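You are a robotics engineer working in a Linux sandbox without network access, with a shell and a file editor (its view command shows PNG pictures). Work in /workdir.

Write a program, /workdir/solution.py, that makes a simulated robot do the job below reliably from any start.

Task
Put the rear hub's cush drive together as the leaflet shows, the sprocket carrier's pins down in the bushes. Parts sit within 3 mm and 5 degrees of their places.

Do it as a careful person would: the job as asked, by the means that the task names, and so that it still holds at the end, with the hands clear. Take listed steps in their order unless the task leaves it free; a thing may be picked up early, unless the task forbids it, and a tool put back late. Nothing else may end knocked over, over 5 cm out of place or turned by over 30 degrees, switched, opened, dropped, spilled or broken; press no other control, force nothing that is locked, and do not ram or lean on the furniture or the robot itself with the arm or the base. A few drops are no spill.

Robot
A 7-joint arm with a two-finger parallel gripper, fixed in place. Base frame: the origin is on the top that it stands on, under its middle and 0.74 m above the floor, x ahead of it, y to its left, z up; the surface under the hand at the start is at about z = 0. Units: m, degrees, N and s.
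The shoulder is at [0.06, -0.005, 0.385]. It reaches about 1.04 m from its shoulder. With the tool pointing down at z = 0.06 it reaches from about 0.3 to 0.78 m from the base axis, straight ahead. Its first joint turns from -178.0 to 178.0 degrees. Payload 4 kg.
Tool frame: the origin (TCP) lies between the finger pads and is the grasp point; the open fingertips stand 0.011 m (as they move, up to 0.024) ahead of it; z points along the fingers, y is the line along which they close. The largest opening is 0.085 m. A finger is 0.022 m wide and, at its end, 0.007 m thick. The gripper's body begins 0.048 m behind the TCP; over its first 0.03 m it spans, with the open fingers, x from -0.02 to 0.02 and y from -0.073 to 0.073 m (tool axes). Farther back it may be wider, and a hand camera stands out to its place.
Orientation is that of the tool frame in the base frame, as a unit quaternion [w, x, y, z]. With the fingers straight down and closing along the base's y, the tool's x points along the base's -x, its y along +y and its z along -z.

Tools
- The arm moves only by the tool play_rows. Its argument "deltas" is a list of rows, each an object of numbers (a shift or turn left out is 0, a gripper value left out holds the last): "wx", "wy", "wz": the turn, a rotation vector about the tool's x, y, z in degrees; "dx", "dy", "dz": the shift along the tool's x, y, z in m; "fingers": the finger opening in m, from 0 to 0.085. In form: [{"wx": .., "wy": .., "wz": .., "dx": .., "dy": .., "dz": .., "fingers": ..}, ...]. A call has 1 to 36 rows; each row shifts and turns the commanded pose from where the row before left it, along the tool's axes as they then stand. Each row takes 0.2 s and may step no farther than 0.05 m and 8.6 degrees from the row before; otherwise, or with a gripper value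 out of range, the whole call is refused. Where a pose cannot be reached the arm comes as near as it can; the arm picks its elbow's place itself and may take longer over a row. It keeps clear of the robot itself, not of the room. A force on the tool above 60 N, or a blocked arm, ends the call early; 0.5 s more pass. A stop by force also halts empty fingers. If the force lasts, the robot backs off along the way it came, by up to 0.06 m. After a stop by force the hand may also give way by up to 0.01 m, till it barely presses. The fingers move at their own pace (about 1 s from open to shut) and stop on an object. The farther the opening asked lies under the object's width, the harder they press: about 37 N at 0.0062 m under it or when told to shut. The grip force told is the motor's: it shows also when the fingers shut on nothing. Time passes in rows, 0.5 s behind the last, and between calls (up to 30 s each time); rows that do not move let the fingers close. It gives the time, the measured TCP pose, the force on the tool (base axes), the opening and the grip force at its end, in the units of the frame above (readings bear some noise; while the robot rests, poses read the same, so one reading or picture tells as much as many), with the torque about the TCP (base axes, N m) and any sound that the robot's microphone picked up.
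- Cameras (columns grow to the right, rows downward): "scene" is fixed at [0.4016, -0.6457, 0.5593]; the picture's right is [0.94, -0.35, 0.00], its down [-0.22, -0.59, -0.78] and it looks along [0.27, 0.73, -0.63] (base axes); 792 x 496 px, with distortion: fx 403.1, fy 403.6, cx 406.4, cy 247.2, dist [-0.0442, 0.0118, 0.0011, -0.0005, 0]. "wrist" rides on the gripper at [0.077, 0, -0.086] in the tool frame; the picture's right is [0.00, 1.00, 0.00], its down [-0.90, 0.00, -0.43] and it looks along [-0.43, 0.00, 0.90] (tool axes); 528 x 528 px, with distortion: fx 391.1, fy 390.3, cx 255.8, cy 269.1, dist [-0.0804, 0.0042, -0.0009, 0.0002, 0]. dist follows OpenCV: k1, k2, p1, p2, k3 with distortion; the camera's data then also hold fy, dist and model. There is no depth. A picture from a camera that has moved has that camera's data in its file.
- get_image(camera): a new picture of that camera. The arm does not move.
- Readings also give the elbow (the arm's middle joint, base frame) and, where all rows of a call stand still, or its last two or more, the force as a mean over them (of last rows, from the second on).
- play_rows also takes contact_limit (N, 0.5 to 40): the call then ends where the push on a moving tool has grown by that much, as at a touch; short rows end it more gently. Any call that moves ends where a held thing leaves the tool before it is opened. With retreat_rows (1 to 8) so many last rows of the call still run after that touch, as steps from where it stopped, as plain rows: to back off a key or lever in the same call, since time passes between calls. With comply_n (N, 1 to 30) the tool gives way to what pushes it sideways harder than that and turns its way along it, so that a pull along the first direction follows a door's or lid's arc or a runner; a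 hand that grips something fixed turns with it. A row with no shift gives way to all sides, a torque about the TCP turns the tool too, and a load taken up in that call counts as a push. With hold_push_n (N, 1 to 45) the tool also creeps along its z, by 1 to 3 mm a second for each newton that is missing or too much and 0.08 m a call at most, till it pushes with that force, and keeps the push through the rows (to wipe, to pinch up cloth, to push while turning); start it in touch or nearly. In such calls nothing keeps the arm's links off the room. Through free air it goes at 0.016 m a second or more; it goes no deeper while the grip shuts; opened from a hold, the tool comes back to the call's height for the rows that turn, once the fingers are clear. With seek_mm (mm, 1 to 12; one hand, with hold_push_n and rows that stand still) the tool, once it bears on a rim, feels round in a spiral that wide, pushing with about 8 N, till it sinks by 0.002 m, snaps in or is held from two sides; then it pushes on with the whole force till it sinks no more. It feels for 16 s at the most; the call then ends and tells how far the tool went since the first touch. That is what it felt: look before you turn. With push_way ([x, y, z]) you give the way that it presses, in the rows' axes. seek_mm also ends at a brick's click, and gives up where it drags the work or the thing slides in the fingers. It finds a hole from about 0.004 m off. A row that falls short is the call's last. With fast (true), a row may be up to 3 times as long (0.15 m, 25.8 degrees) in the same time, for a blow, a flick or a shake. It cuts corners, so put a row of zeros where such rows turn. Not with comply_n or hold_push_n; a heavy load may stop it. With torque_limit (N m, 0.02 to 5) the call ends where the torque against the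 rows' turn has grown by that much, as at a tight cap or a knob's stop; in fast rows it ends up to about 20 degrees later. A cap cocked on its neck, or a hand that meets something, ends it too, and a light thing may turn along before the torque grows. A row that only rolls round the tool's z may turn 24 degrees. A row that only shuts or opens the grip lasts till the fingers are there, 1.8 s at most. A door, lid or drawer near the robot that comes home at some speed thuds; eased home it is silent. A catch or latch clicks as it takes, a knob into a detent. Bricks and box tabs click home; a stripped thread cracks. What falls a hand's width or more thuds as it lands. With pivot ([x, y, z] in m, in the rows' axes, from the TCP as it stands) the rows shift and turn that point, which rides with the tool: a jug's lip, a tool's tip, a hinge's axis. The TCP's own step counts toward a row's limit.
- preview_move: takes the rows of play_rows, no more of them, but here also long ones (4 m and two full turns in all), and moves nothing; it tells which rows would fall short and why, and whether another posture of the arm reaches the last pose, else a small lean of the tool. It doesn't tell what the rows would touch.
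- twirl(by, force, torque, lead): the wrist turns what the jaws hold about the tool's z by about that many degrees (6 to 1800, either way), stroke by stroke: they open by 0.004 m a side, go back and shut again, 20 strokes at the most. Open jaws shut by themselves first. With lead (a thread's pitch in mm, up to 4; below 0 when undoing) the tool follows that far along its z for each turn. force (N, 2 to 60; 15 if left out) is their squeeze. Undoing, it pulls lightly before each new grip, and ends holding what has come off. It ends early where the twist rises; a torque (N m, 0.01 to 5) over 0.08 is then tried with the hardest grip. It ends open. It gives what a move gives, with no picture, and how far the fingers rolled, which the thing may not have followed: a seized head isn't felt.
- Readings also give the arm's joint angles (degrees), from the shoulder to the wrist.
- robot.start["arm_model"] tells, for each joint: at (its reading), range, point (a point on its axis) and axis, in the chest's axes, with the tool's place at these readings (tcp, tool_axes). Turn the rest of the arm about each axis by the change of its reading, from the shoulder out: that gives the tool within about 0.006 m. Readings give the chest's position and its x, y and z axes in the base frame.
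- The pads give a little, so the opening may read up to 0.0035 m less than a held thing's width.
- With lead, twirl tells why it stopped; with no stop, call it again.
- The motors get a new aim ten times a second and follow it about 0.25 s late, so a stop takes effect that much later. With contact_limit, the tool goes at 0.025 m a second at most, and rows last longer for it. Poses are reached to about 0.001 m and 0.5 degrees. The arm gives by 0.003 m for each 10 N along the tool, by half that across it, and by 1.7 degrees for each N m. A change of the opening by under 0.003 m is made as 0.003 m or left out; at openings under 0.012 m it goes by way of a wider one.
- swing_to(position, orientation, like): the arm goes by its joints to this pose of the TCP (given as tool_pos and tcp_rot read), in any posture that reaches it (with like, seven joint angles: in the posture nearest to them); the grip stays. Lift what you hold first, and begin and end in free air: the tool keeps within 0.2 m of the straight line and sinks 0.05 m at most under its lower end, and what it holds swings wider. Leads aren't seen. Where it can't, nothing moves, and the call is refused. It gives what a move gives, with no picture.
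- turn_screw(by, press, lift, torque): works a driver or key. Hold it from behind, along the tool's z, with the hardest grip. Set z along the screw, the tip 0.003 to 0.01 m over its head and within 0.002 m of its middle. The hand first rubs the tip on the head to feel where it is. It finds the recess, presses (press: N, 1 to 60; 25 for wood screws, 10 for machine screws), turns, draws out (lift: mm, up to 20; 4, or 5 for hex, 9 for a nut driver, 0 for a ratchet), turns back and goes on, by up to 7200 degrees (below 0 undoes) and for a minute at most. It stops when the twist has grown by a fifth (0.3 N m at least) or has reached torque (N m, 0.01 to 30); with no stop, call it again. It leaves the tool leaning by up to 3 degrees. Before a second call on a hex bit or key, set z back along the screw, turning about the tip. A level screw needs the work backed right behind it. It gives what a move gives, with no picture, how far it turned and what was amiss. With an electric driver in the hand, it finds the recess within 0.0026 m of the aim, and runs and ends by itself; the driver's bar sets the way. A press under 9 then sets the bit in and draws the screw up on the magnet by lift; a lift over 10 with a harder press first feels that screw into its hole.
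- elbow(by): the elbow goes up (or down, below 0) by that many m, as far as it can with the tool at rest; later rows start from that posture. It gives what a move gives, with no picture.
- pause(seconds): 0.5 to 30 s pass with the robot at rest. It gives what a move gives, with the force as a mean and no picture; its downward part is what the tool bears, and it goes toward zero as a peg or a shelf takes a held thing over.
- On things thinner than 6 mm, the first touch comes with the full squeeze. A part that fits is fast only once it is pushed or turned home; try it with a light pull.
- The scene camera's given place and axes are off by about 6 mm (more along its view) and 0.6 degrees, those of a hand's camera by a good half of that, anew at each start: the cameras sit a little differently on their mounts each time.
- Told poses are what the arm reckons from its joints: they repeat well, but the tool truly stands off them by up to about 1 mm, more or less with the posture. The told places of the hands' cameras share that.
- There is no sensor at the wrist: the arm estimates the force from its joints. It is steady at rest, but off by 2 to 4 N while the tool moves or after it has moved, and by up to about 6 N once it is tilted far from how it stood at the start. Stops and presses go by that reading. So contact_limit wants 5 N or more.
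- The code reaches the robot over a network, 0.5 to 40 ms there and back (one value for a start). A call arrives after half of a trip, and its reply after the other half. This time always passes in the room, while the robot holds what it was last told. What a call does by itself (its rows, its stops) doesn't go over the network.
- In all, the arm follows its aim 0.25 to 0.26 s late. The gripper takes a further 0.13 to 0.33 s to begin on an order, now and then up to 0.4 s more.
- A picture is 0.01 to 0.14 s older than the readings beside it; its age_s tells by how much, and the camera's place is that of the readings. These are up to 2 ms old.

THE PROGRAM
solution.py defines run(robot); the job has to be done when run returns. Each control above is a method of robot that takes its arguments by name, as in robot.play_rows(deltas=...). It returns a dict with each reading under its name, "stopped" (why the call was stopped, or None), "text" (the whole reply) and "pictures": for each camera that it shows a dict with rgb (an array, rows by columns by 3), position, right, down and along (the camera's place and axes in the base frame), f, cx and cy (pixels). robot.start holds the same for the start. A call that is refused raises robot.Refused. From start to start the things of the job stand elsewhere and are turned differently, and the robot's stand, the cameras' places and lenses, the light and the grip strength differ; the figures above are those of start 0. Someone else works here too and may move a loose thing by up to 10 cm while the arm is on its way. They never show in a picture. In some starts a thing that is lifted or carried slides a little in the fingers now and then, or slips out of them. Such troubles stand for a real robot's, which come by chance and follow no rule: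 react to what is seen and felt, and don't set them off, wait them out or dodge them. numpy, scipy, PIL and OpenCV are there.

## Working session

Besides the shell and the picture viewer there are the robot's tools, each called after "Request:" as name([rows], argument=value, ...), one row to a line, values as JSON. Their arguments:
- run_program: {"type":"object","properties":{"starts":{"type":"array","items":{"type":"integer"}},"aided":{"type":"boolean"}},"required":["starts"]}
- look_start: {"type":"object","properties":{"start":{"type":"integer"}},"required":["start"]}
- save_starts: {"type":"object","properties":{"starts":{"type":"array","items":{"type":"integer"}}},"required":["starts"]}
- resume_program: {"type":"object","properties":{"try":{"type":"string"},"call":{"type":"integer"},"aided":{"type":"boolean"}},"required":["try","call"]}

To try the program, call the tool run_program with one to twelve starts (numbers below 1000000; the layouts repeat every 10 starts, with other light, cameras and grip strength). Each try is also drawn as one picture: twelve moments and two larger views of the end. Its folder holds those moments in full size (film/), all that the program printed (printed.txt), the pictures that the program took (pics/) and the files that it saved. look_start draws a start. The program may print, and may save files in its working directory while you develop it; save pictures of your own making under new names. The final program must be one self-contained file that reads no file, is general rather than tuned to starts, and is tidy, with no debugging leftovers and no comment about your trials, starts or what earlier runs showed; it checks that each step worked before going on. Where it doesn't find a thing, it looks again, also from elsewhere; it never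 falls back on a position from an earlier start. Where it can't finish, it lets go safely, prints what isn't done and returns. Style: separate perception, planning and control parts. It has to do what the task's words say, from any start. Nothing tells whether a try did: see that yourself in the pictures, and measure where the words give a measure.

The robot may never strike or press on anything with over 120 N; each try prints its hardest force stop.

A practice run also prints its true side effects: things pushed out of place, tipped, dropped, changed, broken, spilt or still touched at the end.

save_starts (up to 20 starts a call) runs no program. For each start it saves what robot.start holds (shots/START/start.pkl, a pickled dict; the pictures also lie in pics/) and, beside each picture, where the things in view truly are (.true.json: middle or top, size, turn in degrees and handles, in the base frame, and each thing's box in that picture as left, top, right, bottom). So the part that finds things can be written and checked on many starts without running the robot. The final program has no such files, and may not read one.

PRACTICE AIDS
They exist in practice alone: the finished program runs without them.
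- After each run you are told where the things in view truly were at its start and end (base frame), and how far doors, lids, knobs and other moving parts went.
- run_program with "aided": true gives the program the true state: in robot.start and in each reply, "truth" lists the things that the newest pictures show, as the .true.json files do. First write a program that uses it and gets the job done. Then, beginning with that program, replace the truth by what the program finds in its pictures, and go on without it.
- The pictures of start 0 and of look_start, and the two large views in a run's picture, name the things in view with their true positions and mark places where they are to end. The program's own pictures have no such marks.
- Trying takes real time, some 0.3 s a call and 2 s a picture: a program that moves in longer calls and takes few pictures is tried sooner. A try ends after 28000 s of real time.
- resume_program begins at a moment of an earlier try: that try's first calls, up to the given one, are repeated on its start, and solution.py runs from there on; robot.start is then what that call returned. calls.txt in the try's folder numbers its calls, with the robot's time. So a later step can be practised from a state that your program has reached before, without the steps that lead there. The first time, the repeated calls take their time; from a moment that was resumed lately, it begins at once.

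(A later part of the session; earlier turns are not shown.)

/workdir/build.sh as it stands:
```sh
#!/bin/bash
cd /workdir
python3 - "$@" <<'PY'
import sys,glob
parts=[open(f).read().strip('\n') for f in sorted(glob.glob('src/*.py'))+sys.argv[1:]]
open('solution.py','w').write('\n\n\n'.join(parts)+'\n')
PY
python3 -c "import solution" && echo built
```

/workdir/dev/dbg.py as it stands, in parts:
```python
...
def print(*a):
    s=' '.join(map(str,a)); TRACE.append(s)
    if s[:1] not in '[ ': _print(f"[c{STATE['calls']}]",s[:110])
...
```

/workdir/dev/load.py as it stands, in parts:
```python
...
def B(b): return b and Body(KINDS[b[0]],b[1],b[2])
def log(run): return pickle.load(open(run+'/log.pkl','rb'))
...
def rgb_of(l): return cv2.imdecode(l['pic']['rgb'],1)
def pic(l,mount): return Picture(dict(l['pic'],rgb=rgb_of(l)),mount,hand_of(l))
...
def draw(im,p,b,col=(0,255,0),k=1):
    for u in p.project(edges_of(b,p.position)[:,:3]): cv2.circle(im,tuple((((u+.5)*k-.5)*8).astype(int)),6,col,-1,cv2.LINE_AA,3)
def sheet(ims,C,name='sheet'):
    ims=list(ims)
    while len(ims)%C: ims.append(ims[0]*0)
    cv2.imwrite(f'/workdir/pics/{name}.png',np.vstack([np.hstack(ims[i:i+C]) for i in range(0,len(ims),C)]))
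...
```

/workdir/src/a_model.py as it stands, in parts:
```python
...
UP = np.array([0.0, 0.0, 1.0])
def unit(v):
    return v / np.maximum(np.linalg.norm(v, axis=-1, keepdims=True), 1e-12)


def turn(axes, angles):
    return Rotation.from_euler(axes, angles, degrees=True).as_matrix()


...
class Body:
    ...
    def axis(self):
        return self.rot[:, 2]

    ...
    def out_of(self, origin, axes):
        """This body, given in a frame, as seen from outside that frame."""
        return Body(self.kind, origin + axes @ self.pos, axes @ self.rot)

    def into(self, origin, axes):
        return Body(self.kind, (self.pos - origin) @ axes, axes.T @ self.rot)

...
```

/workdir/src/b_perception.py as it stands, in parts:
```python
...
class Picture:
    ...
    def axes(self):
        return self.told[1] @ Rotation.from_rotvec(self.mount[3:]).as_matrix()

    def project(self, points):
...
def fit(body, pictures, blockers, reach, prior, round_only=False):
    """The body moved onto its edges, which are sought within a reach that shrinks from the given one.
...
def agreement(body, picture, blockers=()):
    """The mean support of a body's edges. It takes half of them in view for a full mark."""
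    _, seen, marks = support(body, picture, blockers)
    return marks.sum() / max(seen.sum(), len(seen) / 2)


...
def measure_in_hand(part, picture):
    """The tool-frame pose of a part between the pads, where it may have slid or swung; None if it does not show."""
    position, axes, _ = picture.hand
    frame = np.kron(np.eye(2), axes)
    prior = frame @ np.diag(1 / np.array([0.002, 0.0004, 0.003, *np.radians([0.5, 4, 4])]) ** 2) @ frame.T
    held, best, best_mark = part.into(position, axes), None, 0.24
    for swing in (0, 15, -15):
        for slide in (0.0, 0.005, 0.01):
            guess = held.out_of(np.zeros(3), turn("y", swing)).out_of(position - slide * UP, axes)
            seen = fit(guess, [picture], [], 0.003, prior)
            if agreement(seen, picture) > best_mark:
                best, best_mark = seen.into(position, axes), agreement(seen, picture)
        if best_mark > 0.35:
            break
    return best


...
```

```bash
cd /workdir && cat dev/load.py; python3 - <<'E'
import pickle,numpy as np
L=pickle.load(open('runs/016_start529/log.pkl','rb'))
for i,l in enumerate(L):
    if 120<=l['call']<=155:
        print(i,l['call'],l['tag'],np.round(l['pos'],4),l['width'], None if l['held'] is None else (np.round(l['held'][1]*1e3,1),np.round(l['held'][2][:,2],3)))
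        for t in l['truth'] or []:
            if 'bush' in t['name'] and np.linalg.norm(np.array(t['centre'])[:2]-np.array(l['pos'])[:2])<0.03: print('     ',t['centre'],t['tilt'])
        print('    hub',np.round(l['hub'][1]*1e3,1), [ (t['centre'],t['yaw']) for t in l['truth'] if 'wheel hub' in t['name']], np.degrees(np.arctan2(l['hub'][2][1,0],l['hub'][2][0,0])))
E
```

```text
import pickle,glob,sys,time,json
for f in ('a_model','b_perception','c_planning'): exec(open(f'/workdir/src/{f}.py').read(),globals())
np.set_printoptions(precision=3,suppress=True,linewidth=160)
KINDS={k.name:k for k in (TUBE,BUSH,SPACER,CARRIER,HUB)}
def body_of(t):
    k=KINDS[t['name']]; c=np.array(t['centre'],float)
    if k in (HUB,CARRIER): return Body(k,c,turn('z',t['yaw']+90))
    if 45<t['tilt']<135: return Body(k,c,frame_along(turn('z',t['yaw'])@[0,1.,0]))
    return Body(k,c,np.eye(3))
def B(b): return b and Body(KINDS[b[0]],b[1],b[2])
def log(run): return pickle.load(open(run+'/log.pkl','rb'))
def hand_of(l):
    w,x,y,z=l['quat']; return np.array(l['pos'],float),Rotation.from_quat([x,y,z,w]).as_matrix(),l['width']
def rgb_of(l): return cv2.imdecode(l['pic']['rgb'],1)
def pic(l,mount): return Picture(dict(l['pic'],rgb=rgb_of(l)),mount,hand_of(l))
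def truths(l): return [body_of(t) for t in l['truth'] if t['name'] in KINDS]
RUNS=sorted(r[:-8] for r in glob.glob('/workdir/runs/01[01]_*/log.pkl'))
def draw(im,p,b,col=(0,255,0),k=1):
    for u in p.project(edges_of(b,p.position)[:,:3]): cv2.circle(im,tuple((((u+.5)*k-.5)*8).astype(int)),6,col,-1,cv2.LINE_AA,3)
def sheet(ims,C,name='sheet'):
    ims=list(ims)
    while len(ims)%C: ims.append(ims[0]*0)
    cv2.imwrite(f'/workdir/pics/{name}.png',np.vstack([np.hstack(ims[i:i+C]) for i in range(0,len(ims),C)]))
def calibrated(r,L):
    import os
    if os.path.exists(r+'/mount.npy'): return np.load(r+'/mount.npy')
    m=np.zeros(6); calibrate([pic(l,m) for l in L if l['tag'] in ('calibrate_camera','find_bench')],B(L[-1]['hub'])); np.save(r+'/mount.npy',m); return m
def scene_of(r,L,l):
    s=Scene(); hub=B(L[-1]['hub']); lay=json.load(open('/workdir/dev/layouts.json'))[int(r[-1])]
    s.hub=hub; s.board=Board(hub.pos[:2]+[.035,0],90); lf=[t for t in lay if 'leaflet' in t['name']][0]
    s.leaflet=Leaflet(np.array(lf['centre'][:2])-[.094,0],lf['yaw']+90); s.filled=set(l['filled']); return s
31 120 confirm [0.2167 0.5052 0.1283] 0.0396 None
      [0.217, 0.507, 0.039] 0
    hub [255.1 477.6  28. ] [([0.255, 0.48, 0.028], -90.0)] -0.0016827357039463154
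32 123 confirm [0.2544 0.4598 0.1435] 0.0853 None
    hub [255.1 477.6  28. ] [([0.255, 0.48, 0.028], -90.0)] -0.0016827357039463154
33 126 pick [0.3197 0.7286 0.1076] 0.0464 None
    hub [255.1 477.6  28. ] [([0.255, 0.48, 0.028], -90.0)] -0.0016827357039463154
34 129 pick [0.3186 0.7541 0.052 ] 0.0464 None
      [0.319, 0.765, 0.027] 0
    hub [255.1 477.6  28. ] [([0.255, 0.48, 0.028], -90.0)] -0.0016827357039463154
35 134 insert [0.2076 0.4499 0.0952] 0.0299 (array([-1.6,  0. , 27.3]), array([ 0.407,  0.   , -0.914]))
      [0.218, 0.45, 0.07] 0
    hub [255.1 477.6  28. ] [([0.255, 0.48, 0.028], -90.0)] -0.0016827357039463154
36 136 insert [0.2078 0.4522 0.0957] 0.0299 (array([-0.5,  0.6, 27.3]), array([ 0.364,  0.051, -0.93 ]))
      [0.217, 0.451, 0.07] 4
    hub [254.9 478.3  28. ] [([0.255, 0.48, 0.028], -90.0)] -0.18104879631361462
37 142 confirm [0.2102 0.4545 0.1353] 0.04 None
      [0.218, 0.453, 0.05] 8
    hub [254.9 478.4  28. ] [([0.255, 0.48, 0.028], -90.0)] -0.14682716377940883
38 145 confirm [0.2381 0.4789 0.1433] 0.0853 None
    hub [254.9 478.4  28. ] [([0.255, 0.48, 0.028], -90.0)] -0.14682716377940883
39 148 confirm [0.2548 0.4618 0.1432] 0.0853 None
    hub [254.9 478.4  28. ] [([0.255, 0.48, 0.028], -90.0)] -0.14682716377940883
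40 151 confirm [0.2539 0.4796 0.1453] 0.0853 None
    hub [254.9 478.4  28. ] [([0.255, 0.48, 0.028], -90.0)] -0.14682716377940883
41 154 recover [0.2323 0.4917 0.1704] 0.0853 None
      [0.217, 0.507, 0.039] 0
    hub [254.9 478.4  28. ] [([0.255, 0.48, 0.028], -90.0)] -0.14682716377940883
```

```bash
cd /workdir && python3 - <<'E'
exec(open('dev/load.py').read())
L=log('runs/016_start529')
ims=[]
for i in (35,36,37):
    l=L[i]; p=pic(l,l['mount']); im=cv2.resize(rgb_of(l)[...,::-1].copy(),None,fx=3,fy=3,interpolation=cv2.INTER_CUBIC)
    if l['held']:
        h=B(l['held']).out_of(*p.hand[:2]); m=measure_in_hand(h,p); print(m.pos*1e3,m.axis, agreement(m.out_of(*p.hand[:2]),p), agreement(h,p))
        draw(im,p,m.out_of(*p.hand[:2]),k=3)
        c=(p.project(h.pos)*3).astype(int)
    ims.append(im[c[1]-260:c[1]+260,c[0]-260:c[0]+260])
sheet(ims,3)
E
```

```text
[-0.516  0.597 27.301] [ 0.364  0.051 -0.93 ] 0.7157640697253306 0.20834986591327653
[ 0.714  0.325 26.561] [ 0.326  0.066 -0.943] 0.6717584793291009 0.6281878449253184
```

View /workdir/pics/sheet.png

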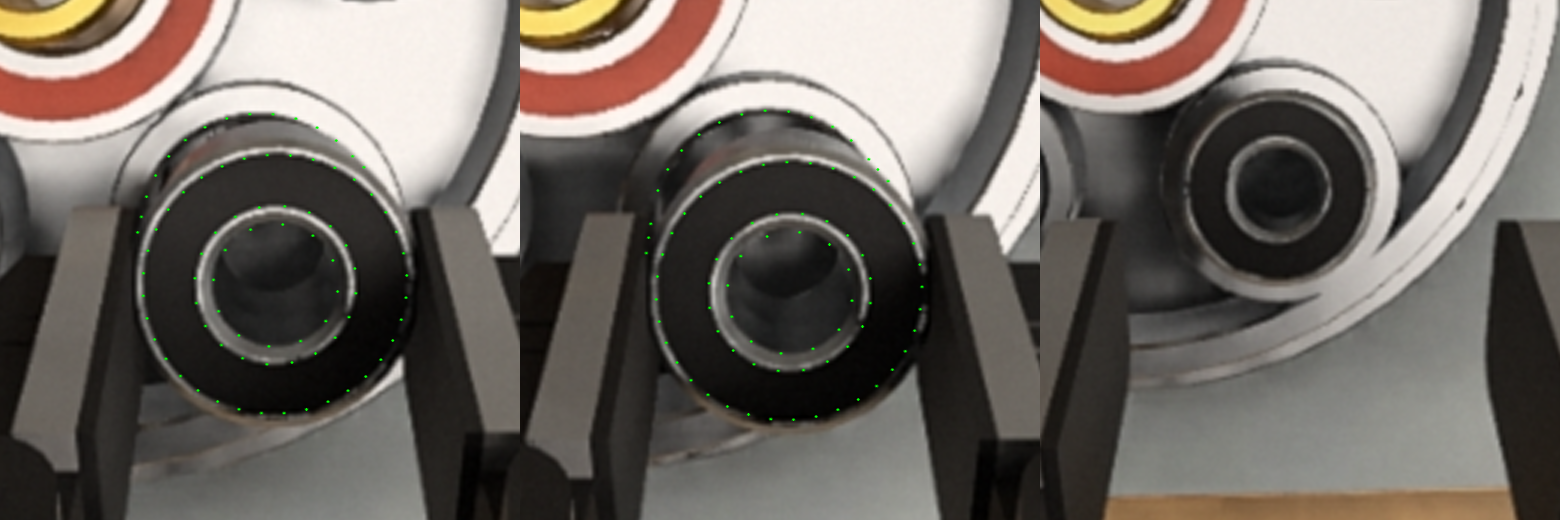

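```bash
cd /workdir && cat > dev/inhand.py <<'E'
exec(open('dev/load.py').read())
import sys
rows=[]
for r in sorted(glob.glob('runs/01[356]_*')):
    try: L=log(r)
    except Exception: continue
    prev=None
    for i,l in enumerate(L):
        if l['held'] and l['tag'].split('/')[-1] in ('insert',) and l['truth'] and l['width']>0.02:
            first = not (L[i-1]['held'] and L[i-1]['tag']==l['tag'])
            if not first: continue
            p=pic(l,l['mount']); h=B(l['held']).out_of(*p.hand[:2])
            T=[t for t in l['truth'] if t['name']==h.kind.name and np.linalg.norm(np.array(t['centre'])-h.pos)<0.02]
            if not T: continue
            t=T[0]; tt=min(t['tilt'],180-t['tilt'])
            m=measure_in_hand(h,p)
            if m is None: print(r,i,'NONE',h.kind.name); continue
            w=m.out_of(*p.hand[:2]); hh=B(l['held'])
            lean=np.degrees(np.arctan2(hh.axis[0],-hh.axis[2]))
            sw=np.degrees(np.arctan2(m.axis[0],-m.axis[2]))-lean
            side=np.degrees(np.arcsin(m.axis[1]))
            rows.append((r[5:],i,h.kind.name[-7:],lean,h.tilt,tt,w.tilt,sw,side,*(1e3*(np.array(t['centre'])-h.pos)),*(1e3*(np.array(t['centre'])-w.pos))))
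for x in rows:
    if x[5]>=1 or x[6]>1.5: print('%s %3d %8s lean %5.0f nom %4.1f true %2d meas %4.1f swing %5.1f side %5.1f | nom err %5.1f %5.1f %5.1f | meas err %5.1f %5.1f %5.1f'%x)
a=np.array([x[3:] for x in rows]); print(len(a),'rms tilt err',np.sqrt(np.mean((a[:,2]-a[:,3])**2)))
E
time python3 dev/inhand.py
```

```text
013_start301  12  ce tube lean     0 nom  0.2 true  1 meas  1.1 swing   1.2 side   0.2 | nom err  -0.0  -1.2   0.9 | meas err  -0.4  -1.2  -1.8
013_start304  20  ce tube lean     0 nom  0.2 true  1 meas  0.9 swing   0.6 side   0.4 | nom err  -0.6  -0.5   1.1 | meas err  -1.4  -0.3  -1.2
013_start304  37  sh bush lean     8 nom  0.3 true  1 meas  0.4 swing   0.1 side   0.1 | nom err   0.2   0.3   0.3 | meas err  -0.8   0.7  -0.1
013_start305  56   spacer lean     0 nom  0.1 true  1 meas  0.3 swing  -0.2 side  -0.1 | nom err   0.9  -0.4   0.3 | meas err  -0.5  -0.2   0.1
013_start306  41   spacer lean     0 nom  0.3 true  1 meas  0.1 swing   0.3 side  -0.0 | nom err   0.3  -1.0   0.3 | meas err  -1.3  -0.4   0.9
013_start307  40  carrier lean     0 nom  0.2 true  1 meas  0.3 swing  -0.1 side   0.4 | nom err  -0.9  -0.5  -1.0 | meas err  -0.8   0.8  -1.1
013_start309  27  sh bush lean     8 nom  0.2 true  2 meas  1.4 swing  -0.9 side  -0.8 | nom err   0.4   0.1   0.6 | meas err   1.2   0.8  -0.5
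013_start309  44  carrier lean     0 nom  0.3 true  1 meas  0.9 swing  -0.8 side   0.1 | nom err   1.2  -0.5   0.4 | meas err   1.0   0.6  -0.8
015_start410  19  ce tube lean     0 nom  0.3 true  1 meas  0.5 swing   0.3 side  -0.1 | nom err   0.8   0.2  -0.5 | meas err   0.2  -0.0  -1.0
015_start410  30  sh bush lean     0 nom  0.0 true  1 meas  0.7 swing   0.5 side   0.6 | nom err   1.4  -0.4  -0.4 | meas err   0.8  -1.3  -0.3
015_start410  64  sh bush lean     0 nom  0.2 true  1 meas  0.8 swing  -0.6 side   0.5 | nom err   0.8  -0.3  -0.1 | meas err   0.7  -1.3  -0.9
015_start410  83  sh bush lean     0 nom  0.0 true  1 meas  0.8 swing  -0.3 side   0.7 | nom err   0.7   0.6   0.7 | meas err   1.1  -0.7  -0.7
015_start415  20  ce tube lean     0 nom  0.2 true  1 meas  0.1 swing  -0.0 side   0.0 | nom err   0.4  -0.8   0.5 | meas err   1.0  -0.5  -0.5
015_start415 125   spacer lean     0 nom  0.1 true  1 meas  1.4 swing  -1.3 side  -0.0 | nom err  -0.5  -0.2   0.1 | meas err   0.7  -0.5  -0.7
015_start416  43  sh bush lean     0 nom  0.2 true  1 meas  0.1 swing   0.1 side   0.1 | nom err  -2.7  -0.2   0.1 | meas err  -2.7   0.5  -0.5
015_start416  92  carrier lean     0 nom  0.2 true  1 meas  0.6 swing   0.4 side   0.7 | nom err  -2.1   0.6  -1.4 | meas err  -2.6   0.3  -1.4
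015_start417  31  sh bush lean     0 nom  0.3 true  1 meas  0.8 swing   0.7 side   0.2 | nom err   0.3  -0.9   0.8 | meas err   0.6  -1.7  -0.9
015_start417  49  sh bush lean     0 nom  0.3 true  1 meas  0.7 swing   0.4 side   0.2 | nom err  -0.0  -0.5   1.0 | meas err   0.4  -1.3  -0.2
016_start520  47  carrier lean    -8 nom  0.2 true  1 meas  0.6 swing  -0.3 side   0.2 | nom err  -0.5  -0.2  -0.8 | meas err  -1.5   0.3  -0.7
016_start521  31  sh bush lean     8 nom  0.1 true  1 meas  0.9 swing  -0.3 side   1.0 | nom err  -0.3   0.4  -0.1 | meas err  -1.1   0.1  -0.1
016_start521  44  carrier lean     0 nom  0.2 true  1 meas  0.7 swing   0.5 side  -0.3 | nom err  -1.0  -0.4   2.1 | meas err  -1.8  -0.8  -0.6
016_start522  12  ce tube lean     0 nom  0.1 true  1 meas  0.7 swing   0.6 side  -0.3 | nom err   0.0   0.5   0.2 | meas err   0.2   1.2  -1.7
016_start522  35  sh bush lean     0 nom  0.2 true  0 meas  1.6 swing  -1.8 side   0.0 | nom err   1.9   0.6  -2.7 | meas err   1.2   0.6  -0.1
016_start522  47  carrier lean     0 nom  0.2 true  1 meas  0.8 swing   0.7 side   0.3 | nom err   0.9  -0.2   0.4 | meas err   1.5   0.1  -1.0
016_start523  33  sh bush lean    16 nom  0.3 true  0 meas  1.6 swing  -0.6 side  -1.2 | nom err  -0.9   0.7  -0.3 | meas err   0.3   1.3  -0.4
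016_start523  52  carrier lean     0 nom  0.2 true  1 meas  0.5 swing  -0.6 side   0.2 | nom err  -0.5  -0.9  -0.7 | meas err   0.5   1.0  -0.9
016_start523  56   spacer lean     0 nom  0.1 true  1 meas  1.8 swing   1.9 side  -0.0 | nom err  -0.4   0.6   0.9 | meas err  -0.1   1.8  -0.2
016_start524  43  carrier lean     0 nom  0.3 true  1 meas  0.7 swing  -0.4 side   0.0 | nom err   0.1   0.5   0.1 | meas err   0.3   1.7  -1.0
016_start524  47   spacer lean     0 nom  0.1 true  0 meas  1.5 swing   1.7 side   0.0 | nom err  -0.0   0.3   0.5 | meas err  -0.7   1.5   0.4
016_start525  30  sh bush lean     8 nom  0.2 true  0 meas  1.5 swing  -1.3 side   0.2 | nom err  -1.2   0.3  -0.1 | meas err  -0.5   0.6   0.3
016_start526  12  ce tube lean     0 nom  0.1 true  1 meas  1.1 swing   1.0 side  -0.6 | nom err   0.0   0.7   0.9 | meas err   1.0   0.7  -2.5
016_start526  20  sh bush lean     0 nom  0.3 true  1 meas  0.6 swing  -0.3 side  -0.4 | nom err  -0.0   0.0  -0.6 | meas err   0.6   1.3  -0.8
016_start526  41  carrier lean     0 nom  0.2 true  1 meas  0.7 swing  -0.4 side   0.1 | nom err   0.2  -0.7  -0.5 | meas err   1.2   0.5  -1.0
016_start527  41  carrier lean     0 nom  0.1 true  1 meas  1.2 swing  -0.9 side   0.7 | nom err   2.1  -1.3  -1.5 | meas err   1.2  -2.4  -0.0
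016_start528  51  carrier lean    -8 nom  0.3 true  1 meas  0.9 swing   0.5 side  -0.2 | nom err   1.0   0.3   0.2 | meas err   1.1  -1.3  -0.4
016_start529  12  ce tube lean     0 nom  0.1 true  1 meas  1.0 swing   0.9 side  -0.3 | nom err  -0.3   1.5   0.2 | meas err   0.6   0.8  -2.8
016_start529  35  sh bush lean    24 nom  0.4 true  0 meas  3.8 swing  -2.6 side   2.9 | nom err   0.9   0.1   0.4 | meas err  -0.1   0.7   0.0
016_start529  47  sh bush lean     0 nom  0.3 true  2 meas  2.4 swing  -2.6 side   0.4 | nom err   1.3   0.8  -2.2 | meas err   0.7   1.4  -0.8
016_start529  54  sh bush lean     0 nom  0.4 true  1 meas  0.5 swing  -0.6 side  -0.2 | nom err   0.3   0.1   0.1 | meas err  -0.2   1.8  -0.2
169 rms tilt err 0.7528708546465107
real	0m7.449s
user	0m7.126s
sys	0m0.244s
```

```bash
cd /workdir && cp -r src backup/src_016 && python3 - <<'E'
import re
p='src/b_perception.py'; s=open(p).read()
old="""    frame = np.kron(np.eye(2), axes)
    prior = frame @ np.diag(1 / np.array([0.002, 0.0004, 0.003, *np.radians([0.5, 4, 4])]) ** 2) @ frame.T
"""
new="""    across = unit(np.cross(axes[:, 1], part.axis))
    frame = np.kron(np.eye(2), np.column_stack([across, np.cross(part.axis, across), part.axis]))
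    prior = frame @ np.diag(1 / np.array([0.002, 0.0004, 0.003, *np.radians([0.5, 3, 4])]) ** 2) @ frame.T
"""
assert old in s
s=s.replace(old,new); open(p,'w').write(s)
E
python3 dev/inhand.py | awk '$0 ~ /lean +-?(8|16|24|32)/ || /rms/ || /NONE/'; grep -n "check_hold\|measure_in_hand" src/*.py
```

```text
runs/016_start523 56 NONE black axle spacer
013_start304  37  sh bush lean     8 nom  0.3 true  1 meas  0.4 swing   0.1 side   0.0 | nom err   0.2   0.3   0.3 | meas err  -0.8   0.7  -0.1
013_start309  27  sh bush lean     8 nom  0.2 true  2 meas  1.3 swing  -0.9 side  -0.7 | nom err   0.4   0.1   0.6 | meas err   1.2   0.8  -0.6
016_start520  47  carrier lean    -8 nom  0.2 true  1 meas  0.6 swing  -0.3 side   0.2 | nom err  -0.5  -0.2  -0.8 | meas err  -1.5   0.3  -0.7
016_start521  31  sh bush lean     8 nom  0.1 true  1 meas  0.5 swing  -0.2 side   0.5 | nom err  -0.3   0.4  -0.1 | meas err  -1.1   0.0  -0.1
016_start528  51  carrier lean    -8 nom  0.3 true  1 meas  0.9 swing   0.5 side  -0.2 | nom err   1.0   0.3   0.2 | meas err   1.1  -1.3  -0.4
016_start529  35  sh bush lean    24 nom  0.4 true  0 meas  1.7 swing  -1.8 side   0.6 | nom err   0.9   0.1   0.4 | meas err   0.2   1.2   0.3
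168 rms tilt err 0.6776412667477927
src/b_perception.py:551:def measure_in_hand(part, picture):
src/d_control.py:331:    def check_hold(self):
src/d_control.py:334:        self.grasp.held = measure_in_hand(self.held_part, picture) or self.grasp.held
src/d_control.py:349:        self.check_hold()
src/d_control.py:373:            picture = self.check_hold()
```

```bash
cd /workdir && python3 - <<'E'
exec(open('dev/load.py').read())
ims=[]
for r in sorted(glob.glob('runs/01[36]_*')):
    L=log(r)
    for i,l in enumerate(L):
        if l['held'] and l['tag'].split('/')[-1]=='insert' and 'spacer' in l['held'][0] and l['width']>0.02:
            p=pic(l,l['mount']); h=B(l['held']).out_of(*p.hand[:2]); m=measure_in_hand(h,p)
            w=m.out_of(*p.hand[:2]) if m else h
            print(r,i,round(agreement(h,p),2),m and round(agreement(w,p),2))
            im=cv2.resize(rgb_of(l)[...,::-1].copy(),None,fx=2,fy=2,interpolation=cv2.INTER_CUBIC)
            draw(im,p,w,k=2); c=(p.project(h.pos)*2).astype(int)
            im=im[c[1]-160:c[1]+160,c[0]-160:c[0]+160].copy(); cv2.putText(im,r[-3:]+' '+str(i),(4,14),0,.5,(0,0,255),1); ims.append(im)
sheet(ims[:20],5)
E
```

```text
runs/013_start301 55 0.08 0.44
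runs/013_start303 53 0.14 0.49
runs/013_start304 55 0.38 0.43
runs/013_start305 56 0.15 0.49
runs/013_start306 41 0.2 0.5
runs/013_start307 44 0.14 0.33
runs/013_start309 57 0.07 0.63
runs/016_start520 51 0.17 0.46
runs/016_start521 48 0.15 0.59
runs/016_start522 54 0.09 0.48
runs/016_start523 56 0.08 None
runs/016_start524 47 0.11 0.37
runs/016_start525 46 0.12 0.39
runs/016_start526 45 0.08 0.45
runs/016_start527 45 0.11 0.24
runs/016_start527 46 0.11 None
runs/016_start528 58 0.24 0.59
runs/016_start529 65 0.1 0.48
```

View /workdir/pics/sheet.png

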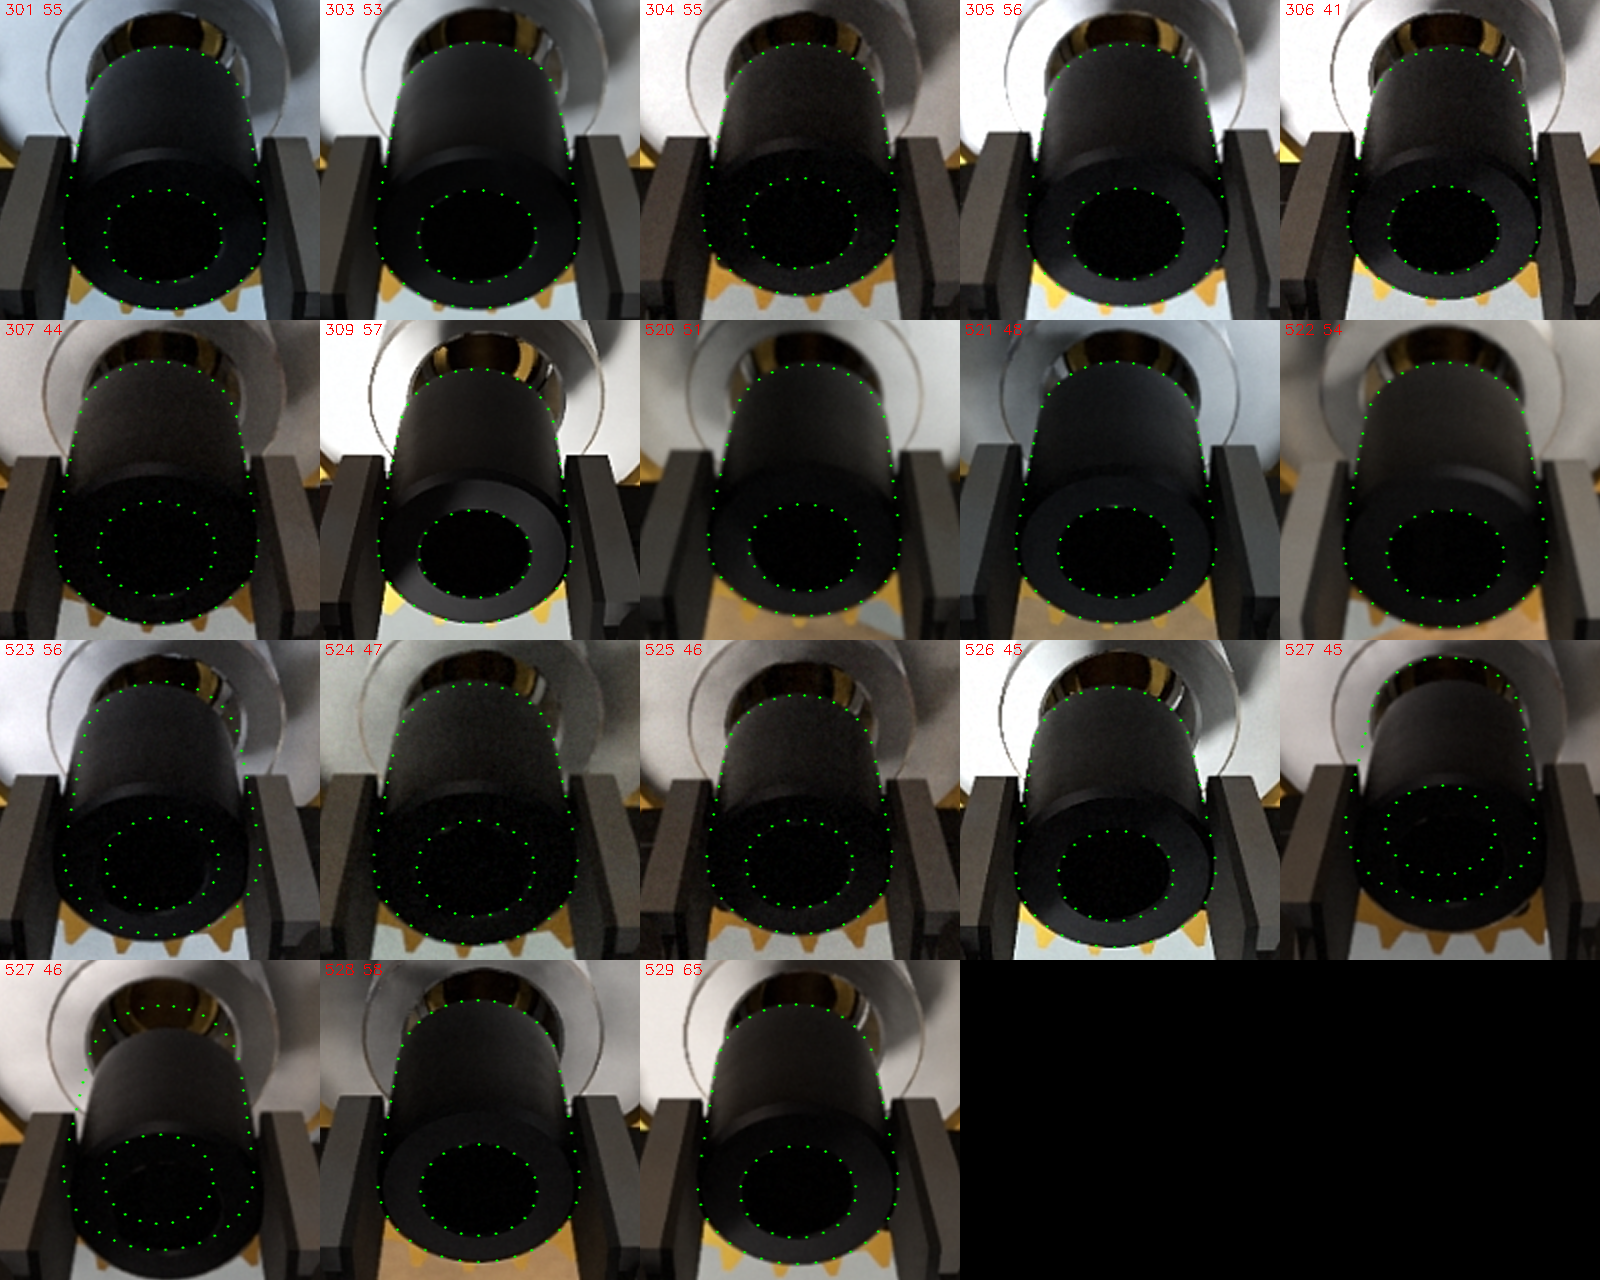

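```bash
cd /workdir && sed -n 549,572p src/b_perception.py && cat > dev/inhand2.py <<'E'
exec(open('dev/load.py').read())
def variant(lat,reach=0.003,asides=(0.0,)):
    def f(part, picture):
        position, axes, _ = picture.hand
        across = unit(np.cross(axes[:, 1], part.axis))
        frame = np.kron(np.eye(2), np.column_stack([across, np.cross(part.axis, across), part.axis]))
        prior = frame @ np.diag(1 / np.array([0.002, lat, 0.003, *np.radians([0.5, 3, 4])]) ** 2) @ frame.T
        held, best, best_mark = part.into(position, axes), None, 0.24
        for swing in (0, 15, -15):
            for slide,aside in product((0.0, 0.005, 0.01),asides):
                guess = held.out_of(np.zeros(3), turn("y", swing)).out_of(position - slide * UP+aside*axes[:,1], axes)
                seen = fit(guess, [picture], [], reach, prior)
                a=agreement(seen, picture)
                if a > best_mark:
                    best, best_mark = seen.into(position, axes), a
            if best_mark > 0.35:
                break
        return best,best_mark
    return f
V={'old':variant(.0004),'1':variant(.001),'2':variant(.002),'1a':variant(.001,asides=(-.001,.001)),'1b':variant(.001,asides=(-.0015,0,.0015))}
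res={k:[] for k in V}; names=[]
for r in sorted(glob.glob('runs/01[356]_*')):
    try: L=log(r)
    except Exception: continue
    for i,l in enumerate(L):
        if l['held'] and l['tag'].split('/')[-1] in ('insert','set_down') and l['truth'] and l['width']>0.02:
            if (L[i-1]['held'] and L[i-1]['tag']==l['tag']): continue
            p=pic(l,l['mount']); h=B(l['held']).out_of(*p.hand[:2])
            T=[t for t in l['truth'] if t['name']==h.kind.name and np.linalg.norm(np.array(t['centre'])-h.pos)<0.02]
            if not T: continue
            t=T[0]; tt=min(t['tilt'],180-t['tilt']); names.append((r[5:],i,l['tag'][-8:],h.kind.name[-7:]))
            for k,f in V.items():
                m,a=f(h,p); w=m.out_of(*p.hand[:2]) if m else h
                res[k].append([a,m is None,abs(w.tilt-tt),1e3*np.linalg.norm((np.array(t['centre'])-w.pos)[:2]),1e3*(w.pos-h.pos)@p.hand[1][:,1]])
for k,a in res.items():
    a=np.array(a); print(k,len(a),'mark',a[:,0].mean().round(3),'none',a[:,1].sum(),'tilt rms',np.sqrt((a[:,2]**2).mean()).round(2),'max',a[:,2].max().round(1),'xy rms',np.sqrt((a[:,3]**2).mean()).round(2),'max',a[:,3].max().round(1),'lat rms',np.sqrt((a[:,4]**2).mean()).round(2))
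    for n,x in zip(names,a):
        if x[1] or x[2]>2.5 or x[3]>3 or x[0]<.3: print('    ',n,x)
E
time python3 dev/inhand2.py
```

```text
def measure_in_hand(part, picture):
    """The tool-frame pose of a part between the pads, where it may have slid or swung; None if it does not show."""
    position, axes, _ = picture.hand
    across = unit(np.cross(axes[:, 1], part.axis))
    frame = np.kron(np.eye(2), np.column_stack([across, np.cross(part.axis, across), part.axis]))
    prior = frame @ np.diag(1 / np.array([0.002, 0.0004, 0.003, *np.radians([0.5, 3, 4])]) ** 2) @ frame.T
    held, best, best_mark = part.into(position, axes), None, 0.24
    for swing in (0, 15, -15):
        for slide in (0.0, 0.005, 0.01):
            guess = held.out_of(np.zeros(3), turn("y", swing)).out_of(position - slide * UP, axes)
            seen = fit(guess, [picture], [], 0.003, prior)
            if agreement(seen, picture) > best_mark:
                best, best_mark = seen.into(position, axes), agreement(seen, picture)
        if best_mark > 0.35:
            break
    return best


def follow_parts(picture, scene):
    """Measure the known loose parts anew and forget those that ought to show but don't. Gives those that show."""
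    shown = []
    for part in list(scene.loose):
old 215 mark 0.6 none 2.0 tilt rms 1.09 max 7.2 xy rms 1.59 max 4.3 lat rms 0.77
     ('013_start304', 41, 'set_down', 'sh bush') [ 0.747  0.     2.79   0.486 -0.052]
     ('013_start309', 51, 'set_down', ' spacer') [0.729 0.    3.139 0.593 0.437]
     ('015_start410', 76, 'set_down', 'sh bush') [ 0.618  0.     4.479  1.258 -0.663]
     ('015_start416', 21, 'insert', 'ce tube') [0.625 0.    1.313 4.278 0.388]
     ('015_start416', 81, 'insert', 'sh bush') [0.702 0.    0.713 3.24  0.616]
     ('015_start417', 57, 'set_down', 'sh bush') [ 0.513  0.     4.205  2.742 -0.047]
     ('016_start521', 36, 'set_down', 'sh bush') [ 0.447  0.     4.228  2.338 -0.018]
     ('016_start523', 14, 'set_down', 'ce tube') [0.24  1.    0.091 0.723 0.   ]
     ('016_start523', 45, 'set_down', 'sh bush') [ 0.417  0.     1.045  3.101 -0.334]
     ('016_start523', 56, 'insert', ' spacer') [0.24  1.    0.885 0.736 0.   ]
     ('016_start524', 36, 'set_down', 'sh bush') [ 0.711  0.     3.554  1.59  -0.898]
     ('016_start525', 35, 'set_down', 'sh bush') [ 0.766  0.     2.808  1.176 -0.2  ]
     ('016_start527', 45, 'insert', ' spacer') [0.24  0.    1.143 3.525 0.342]
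     ('016_start528', 14, 'set_down', 'ce tube') [ 0.288  0.     7.165  3.093 -0.1  ]
     ('016_start529', 51, 'set_down', 'sh bush') [ 0.58   0.     1.509  3.167 -0.647]
1 215 mark 0.609 none 0.0 tilt rms 1.07 max 7.2 xy rms 1.64 max 4.3 lat rms 0.91
     ('013_start305', 42, 'set_down', 'sh bush') [0.471 0.    0.256 3.345 1.348]
     ('013_start309', 51, 'set_down', ' spacer') [0.727 0.    2.982 0.541 0.526]
     ('015_start410', 76, 'set_down', 'sh bush') [ 0.612  0.     4.551  1.212 -0.851]
     ('015_start416', 21, 'insert', 'ce tube') [0.607 0.    1.272 4.339 0.48 ]
     ('015_start416', 81, 'insert', 'sh bush') [0.705 0.    0.706 3.255 0.645]
     ('015_start417', 57, 'set_down', 'sh bush') [ 0.506  0.     4.152  2.527 -0.198]
     ('016_start523', 45, 'set_down', 'sh bush') [ 0.676  0.     3.01   2.242 -2.126]
     ('016_start524', 36, 'set_down', 'sh bush') [ 0.706  0.     3.43   1.699 -1.119]
     ('016_start525', 35, 'set_down', 'sh bush') [ 0.766  0.     2.647  1.186 -0.398]
     ('016_start528', 14, 'set_down', 'ce tube') [ 0.294  0.     7.162  3.106 -0.16 ]
     ('016_start529', 51, 'set_down', 'sh bush') [ 0.69   0.     3.439  2.527 -1.46 ]
2 215 mark 0.609 none 0.0 tilt rms 1.07 max 7.2 xy rms 1.66 max 4.3 lat rms 0.93
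     ('013_start305', 42, 'set_down', 'sh bush') [0.48  0.    0.159 3.117 1.437]
     ('013_start309', 51, 'set_down', ' spacer') [0.727 0.    2.937 0.528 0.54 ]
     ('015_start410', 76, 'set_down', 'sh bush') [ 0.618  0.     4.522  1.301 -0.886]
     ('015_start416', 21, 'insert', 'ce tube') [0.607 0.    1.271 4.334 0.486]
     ('015_start416', 81, 'insert', 'sh bush') [0.705 0.    0.693 3.248 0.648]
     ('015_start417', 57, 'set_down', 'sh bush') [ 0.499  0.     4.212  2.47  -0.239]
     ('016_start523', 45, 'set_down', 'sh bush') [ 0.677  0.     2.801  2.364 -2.217]
     ('016_start524', 36, 'set_down', 'sh bush') [ 0.709  0.     3.388  1.708 -1.149]
     ('016_start525', 35, 'set_down', 'sh bush') [ 0.767  0.     2.608  1.165 -0.417]
     ('016_start527', 34, 'set_down', 'sh bush') [0.469 0.    0.522 3.81  1.684]
     ('016_start528', 14, 'set_down', 'ce tube') [ 0.294  0.     7.17   3.102 -0.179]
     ('016_start529', 51, 'set_down', 'sh bush') [ 0.697  0.     3.453  2.547 -1.486]
1a 215 mark 0.612 none 0.0 tilt rms 1.12 max 7.3 xy rms 1.64 max 4.4 lat rms 0.92
     ('013_start303', 42, 'set_down', 'sh bush') [ 0.725  0.     3.423  0.286 -0.761]
     ('013_start305', 42, 'set_down', 'sh bush') [0.486 0.    0.153 3.097 1.429]
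     ('013_start309', 51, 'set_down', ' spacer') [0.728 0.    3.063 0.597 0.484]
     ('015_start410', 76, 'set_down', 'sh bush') [ 0.616  0.     4.633  1.177 -0.819]
     ('015_start415', 86, 'set_down', 'sh bush') [0.684 0.    2.986 0.089 0.107]
     ('015_start416', 21, 'insert', 'ce tube') [0.619 0.    1.283 4.351 0.437]
     ('015_start416', 81, 'insert', 'sh bush') [0.705 0.    0.693 3.251 0.652]
     ('015_start417', 57, 'set_down', 'sh bush') [ 0.494  0.     4.489  1.994 -0.569]
     ('016_start522', 39, 'set_down', 'sh bush') [0.636 0.    2.551 1.016 0.775]
     ('016_start523', 45, 'set_down', 'sh bush') [ 0.678  0.     2.888  2.322 -2.19 ]
     ('016_start524', 36, 'set_down', 'sh bush') [ 0.709  0.     3.372  1.71  -1.155]
     ('016_start525', 35, 'set_down', 'sh bush') [ 0.764  0.     2.814  1.179 -0.199]
     ('016_start527', 34, 'set_down', 'sh bush') [0.466 0.    0.475 3.837 1.662]
     ('016_start528', 14, 'set_down', 'ce tube') [ 0.292  0.     7.318  3.186 -0.306]
     ('016_start529', 51, 'set_down', 'sh bush') [ 0.693  0.     3.485  2.53  -1.476]
1b 215 mark 0.612 none 0.0 tilt rms 1.08 max 7.2 xy rms 1.65 max 4.3 lat rms 0.92
     ('013_start303', 42, 'set_down', 'sh bush') [ 0.725  0.     3.395  0.313 -0.777]
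     ('013_start305', 42, 'set_down', 'sh bush') [0.479 0.    0.227 3.031 1.475]
     ('013_start309', 51, 'set_down', ' spacer') [0.731 0.    3.132 0.612 0.464]
     ('015_start410', 76, 'set_down', 'sh bush') [ 0.616  0.     4.419  1.415 -0.929]
     ('015_start416', 21, 'insert', 'ce tube') [0.616 0.    1.284 4.345 0.426]
     ('015_start416', 81, 'insert', 'sh bush') [0.706 0.    0.694 3.254 0.658]
     ('015_start417', 57, 'set_down', 'sh bush') [ 0.506  0.     4.152  2.527 -0.198]
     ('016_start523', 45, 'set_down', 'sh bush') [ 0.682  0.     2.816  2.357 -2.212]
     ('016_start524', 36, 'set_down', 'sh bush') [ 0.708  0.     3.311  1.707 -1.172]
     ('016_start525', 35, 'set_down', 'sh bush') [ 0.766  0.     2.647  1.186 -0.398]
     ('016_start527', 34, 'set_down', 'sh bush') [0.465 0.    0.512 3.894 1.751]
     ('016_start528', 14, 'set_down', 'ce tube') [ 0.294  0.     7.162  3.106 -0.16 ]
     ('016_start529', 51, 'set_down', 'sh bush') [ 0.697  0.     3.406  2.56  -1.486]
real	0m44.020s
user	0m43.350s
sys	0m0.183s
```

```bash
cd /workdir && sed -i 's/\[0.002, 0.0004, 0.003, \*np.radians(\[0.5, 3, 4\])\]/[0.002, 0.001, 0.003, *np.radians([0.5, 3, 4])]/' src/b_perception.py && ./build.sh && (python3 -m pyflakes solution.py; python3 -m flake8 --version) 2>&1 | head; awk 'length>120 {print FILENAME":"FNR": "length": "$0}' src/*.py; python3 - <<'E'
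import ast,re
s=open('solution.py').read(); t=ast.parse(s)
names=set()
for n in ast.walk(t):
    if isinstance(n,(ast.FunctionDef,ast.ClassDef)): names.add(n.name)
    if isinstance(n,ast.Assign):
        for x in n.targets:
            for y in ast.walk(x):
                if isinstance(y,ast.Name): names.add(y.id)
                if isinstance(y,ast.Attribute): names.add(y.attr)
    if isinstance(n,(ast.Import,ast.ImportFrom)):
        for a in n.names: names.add(a.asname or a.name)
print([n for n in names if len(re.findall(r'\b'+n+r'\b',s))<2])
E
```

```text
built
python3.13: No module named pyflakes
python3.13: No module named flake8
src/a_model.py:261: 122:             return any(target.distance(part.outline_points()).min() < 0.002 for part in self.loose if part is not without)
src/b_perception.py:52: 121:         flat = cv2.undistortPoints(np.reshape((pixel - self.centre) / self.focal, (1, 1, 2)), np.eye(3), self.distortion)
src/b_perception.py:77: 123:         return [thing for thing in things if thing is not None and thing is not body and thing.distance(line).min() < size]
src/b_perception.py:96: 128:     return np.hstack([[*centre[:2], height] + radius * out, np.cross(UP, out), out, np.tile([*contrast, far_rise], (count, 1))])
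src/b_perception.py:119: 145:         edges = [circle(kind.bore, top, BRIGHTER, far_rise=-0.0005), circle(0.0498, SPROCKET_FACE - 0.001, YELLOWER, count=60, far_rise=-0.0047)]
src/b_perception.py:120: 122:         edges += [circle(0.0034, SPROCKET_FACE - 0.001, YELLOWER + BRIGHTER / 2, hole, 8) for hole in 0.0654 * spokes(15)]
src/b_perception.py:147: 126:             edges += [np.r_[radius * out + z * UP, UP, out, contrast, 0.0] for z in np.linspace(-half, half, count + 2)[1:-1]]
src/b_perception.py:193: 126:         return np.where(contrast.any(axis=1), np.sum(change * contrast, axis=-1), np.linalg.norm(change * [1, 2, 2], axis=-1))
src/b_perception.py:196: 134:     left, right = (picture.sample(pixels + offsets[:, None, None] * normals + normals[:, ::-1] * side) for side in ([1, -1], [-1, 1]))
src/b_perception.py:237: 126:             step = np.linalg.solve((jacobian.T * weights) @ jacobian + prior, jacobian.T @ (weights * misses) - prior @ drift)
src/b_perception.py:274: 128:     points = np.stack([*np.meshgrid(steps, steps), np.zeros((len(steps),) * 2)], axis=-1) + picture.onto(picture.centre, height)
src/b_perception.py:362: 123:     colour = np.median([picture.sample(picture.project(hub.pos * [1, 1, 0] + BOARD_TOP * UP + 0.105 * spokes(40))[None])[0]
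src/b_perception.py:368: 122:     corners = [[x * BOARD_SIZE[0] / 2, y * BOARD_SIZE[1] / 2, BOARD_TOP] for x, y in ((1, 1), (-1, 1), (-1, -1), (1, -1))]
src/b_perception.py:419: 128:     return np.array([[cv2.dilate(one, cv2.getStructuringElement(cv2.MORPH_CROSS, (3, 3))) for one in sort] for sort in clarity])
src/b_perception.py:423: 127:     """Slide the outlines of small parts round a spot. Yields (part, pixel) for the best: upright, tipped, tipped crosswise."""
src/b_perception.py:466: 125:     return zip(spots, np.min([np.linalg.norm(spots[:, :2] - body.pos[:2], axis=1) for body in scene.large_bodies()], axis=0))
src/b_perception.py:519: 123:     return fit(replace(carrier, pos=top - SPROCKET_FACE * carrier.axis), [picture], [], 0.003, leeway(0.005, 0.0001, 2, 5))
src/b_perception.py:607: 135:         surplus = sorted((part for part in scene.loose if part.kind is kind), key=lambda part: -part.mark)[scene.wanted().count(kind):]
src/b_perception.py:645: 125:     spots = under.pos + [[x, y, 0.028] for x, y in product(np.arange(-0.1, 0.11, 0.033), repeat=2) if np.hypot(x, y) < 0.115]
src/b_perception.py:649: 121:             seen = fit(replace(part, pos=picture.onto(pixel, spot[2])), [picture], [], 0.003, leeway(0.01, 0.01, 15, 15))
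src/b_perception.py:659: 130:         marks = [agreement(part, picture, blockers) * (0.3 + 0.7 * colour_match(part, picture, blockers)) for picture in pictures]
src/b_perception.py:670: 121:             guess = max((replace(part, pos=picture.onto(picture.project(part.pos), z)) for z in heights), key=rough_mark)
src/c_planning.py:288: 123:             way = [closing] + [backed_off(poses[i], by) for by in (0.012, 0.03, STANDOFF)] + [shifted(poses[i], 0.03 * UP)]
src/c_planning.py:292: 127:                 penalty += (max(0.005 - room, 0) / 0.002 + 2 * ramp(room_at(scene, sight_line, without=part).min(), 0.008, 0.0)
src/c_planning.py:315: 121:     parts = sorted((part for part in scene.loose if part.kind is kind and (last_resort or misgrips(part) < 4)), key=rank)
src/c_planning.py:317: 129:         parts += [other for part in parts for other in scene.loose if other.kind is not kind and other.distance(part.pos) < 0.06]
src/c_planning.py:361: 129:     cost = (np.where(room > 0.015, np.maximum(0.05 - room, 0) / 0.015, np.inf) + np.maximum(np.abs(reach - 0.52) - 0.1, 0) / 0.03
src/d_control.py:67: 130:                 poses += [(poses[-1] + leg[0]) / 2, *leg[:-1], (leg[-1] + (leg[-2] if len(leg) > 1 else leg[-1])) / 2, pose, pose]
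src/d_control.py:211: 124:         for picture in self.pictures(View(centre, distance, 17, azimuth(centre) + heading) for heading, distance in wishes):
src/d_control.py:240: 121:         headings = sorted(azimuth(centre) + np.array([-285, -180, -75]), reverse=self.arm.aim[3] > azimuth(centre) - 180)
src/d_control.py:265: 129:         views = [View(np.append(self.scene.hub.pos[:2], top.pos[2]), 0.2, 20, self.arm.aim[3] + swing) for swing in (0, 90, -90)]
src/d_control.py:285: 121:             room = clearance(self.scene, steps_between([self.arm.aim, grasp.pose], 0.01, 5), grasp.opening, without=part)
['run', 'wait']
```

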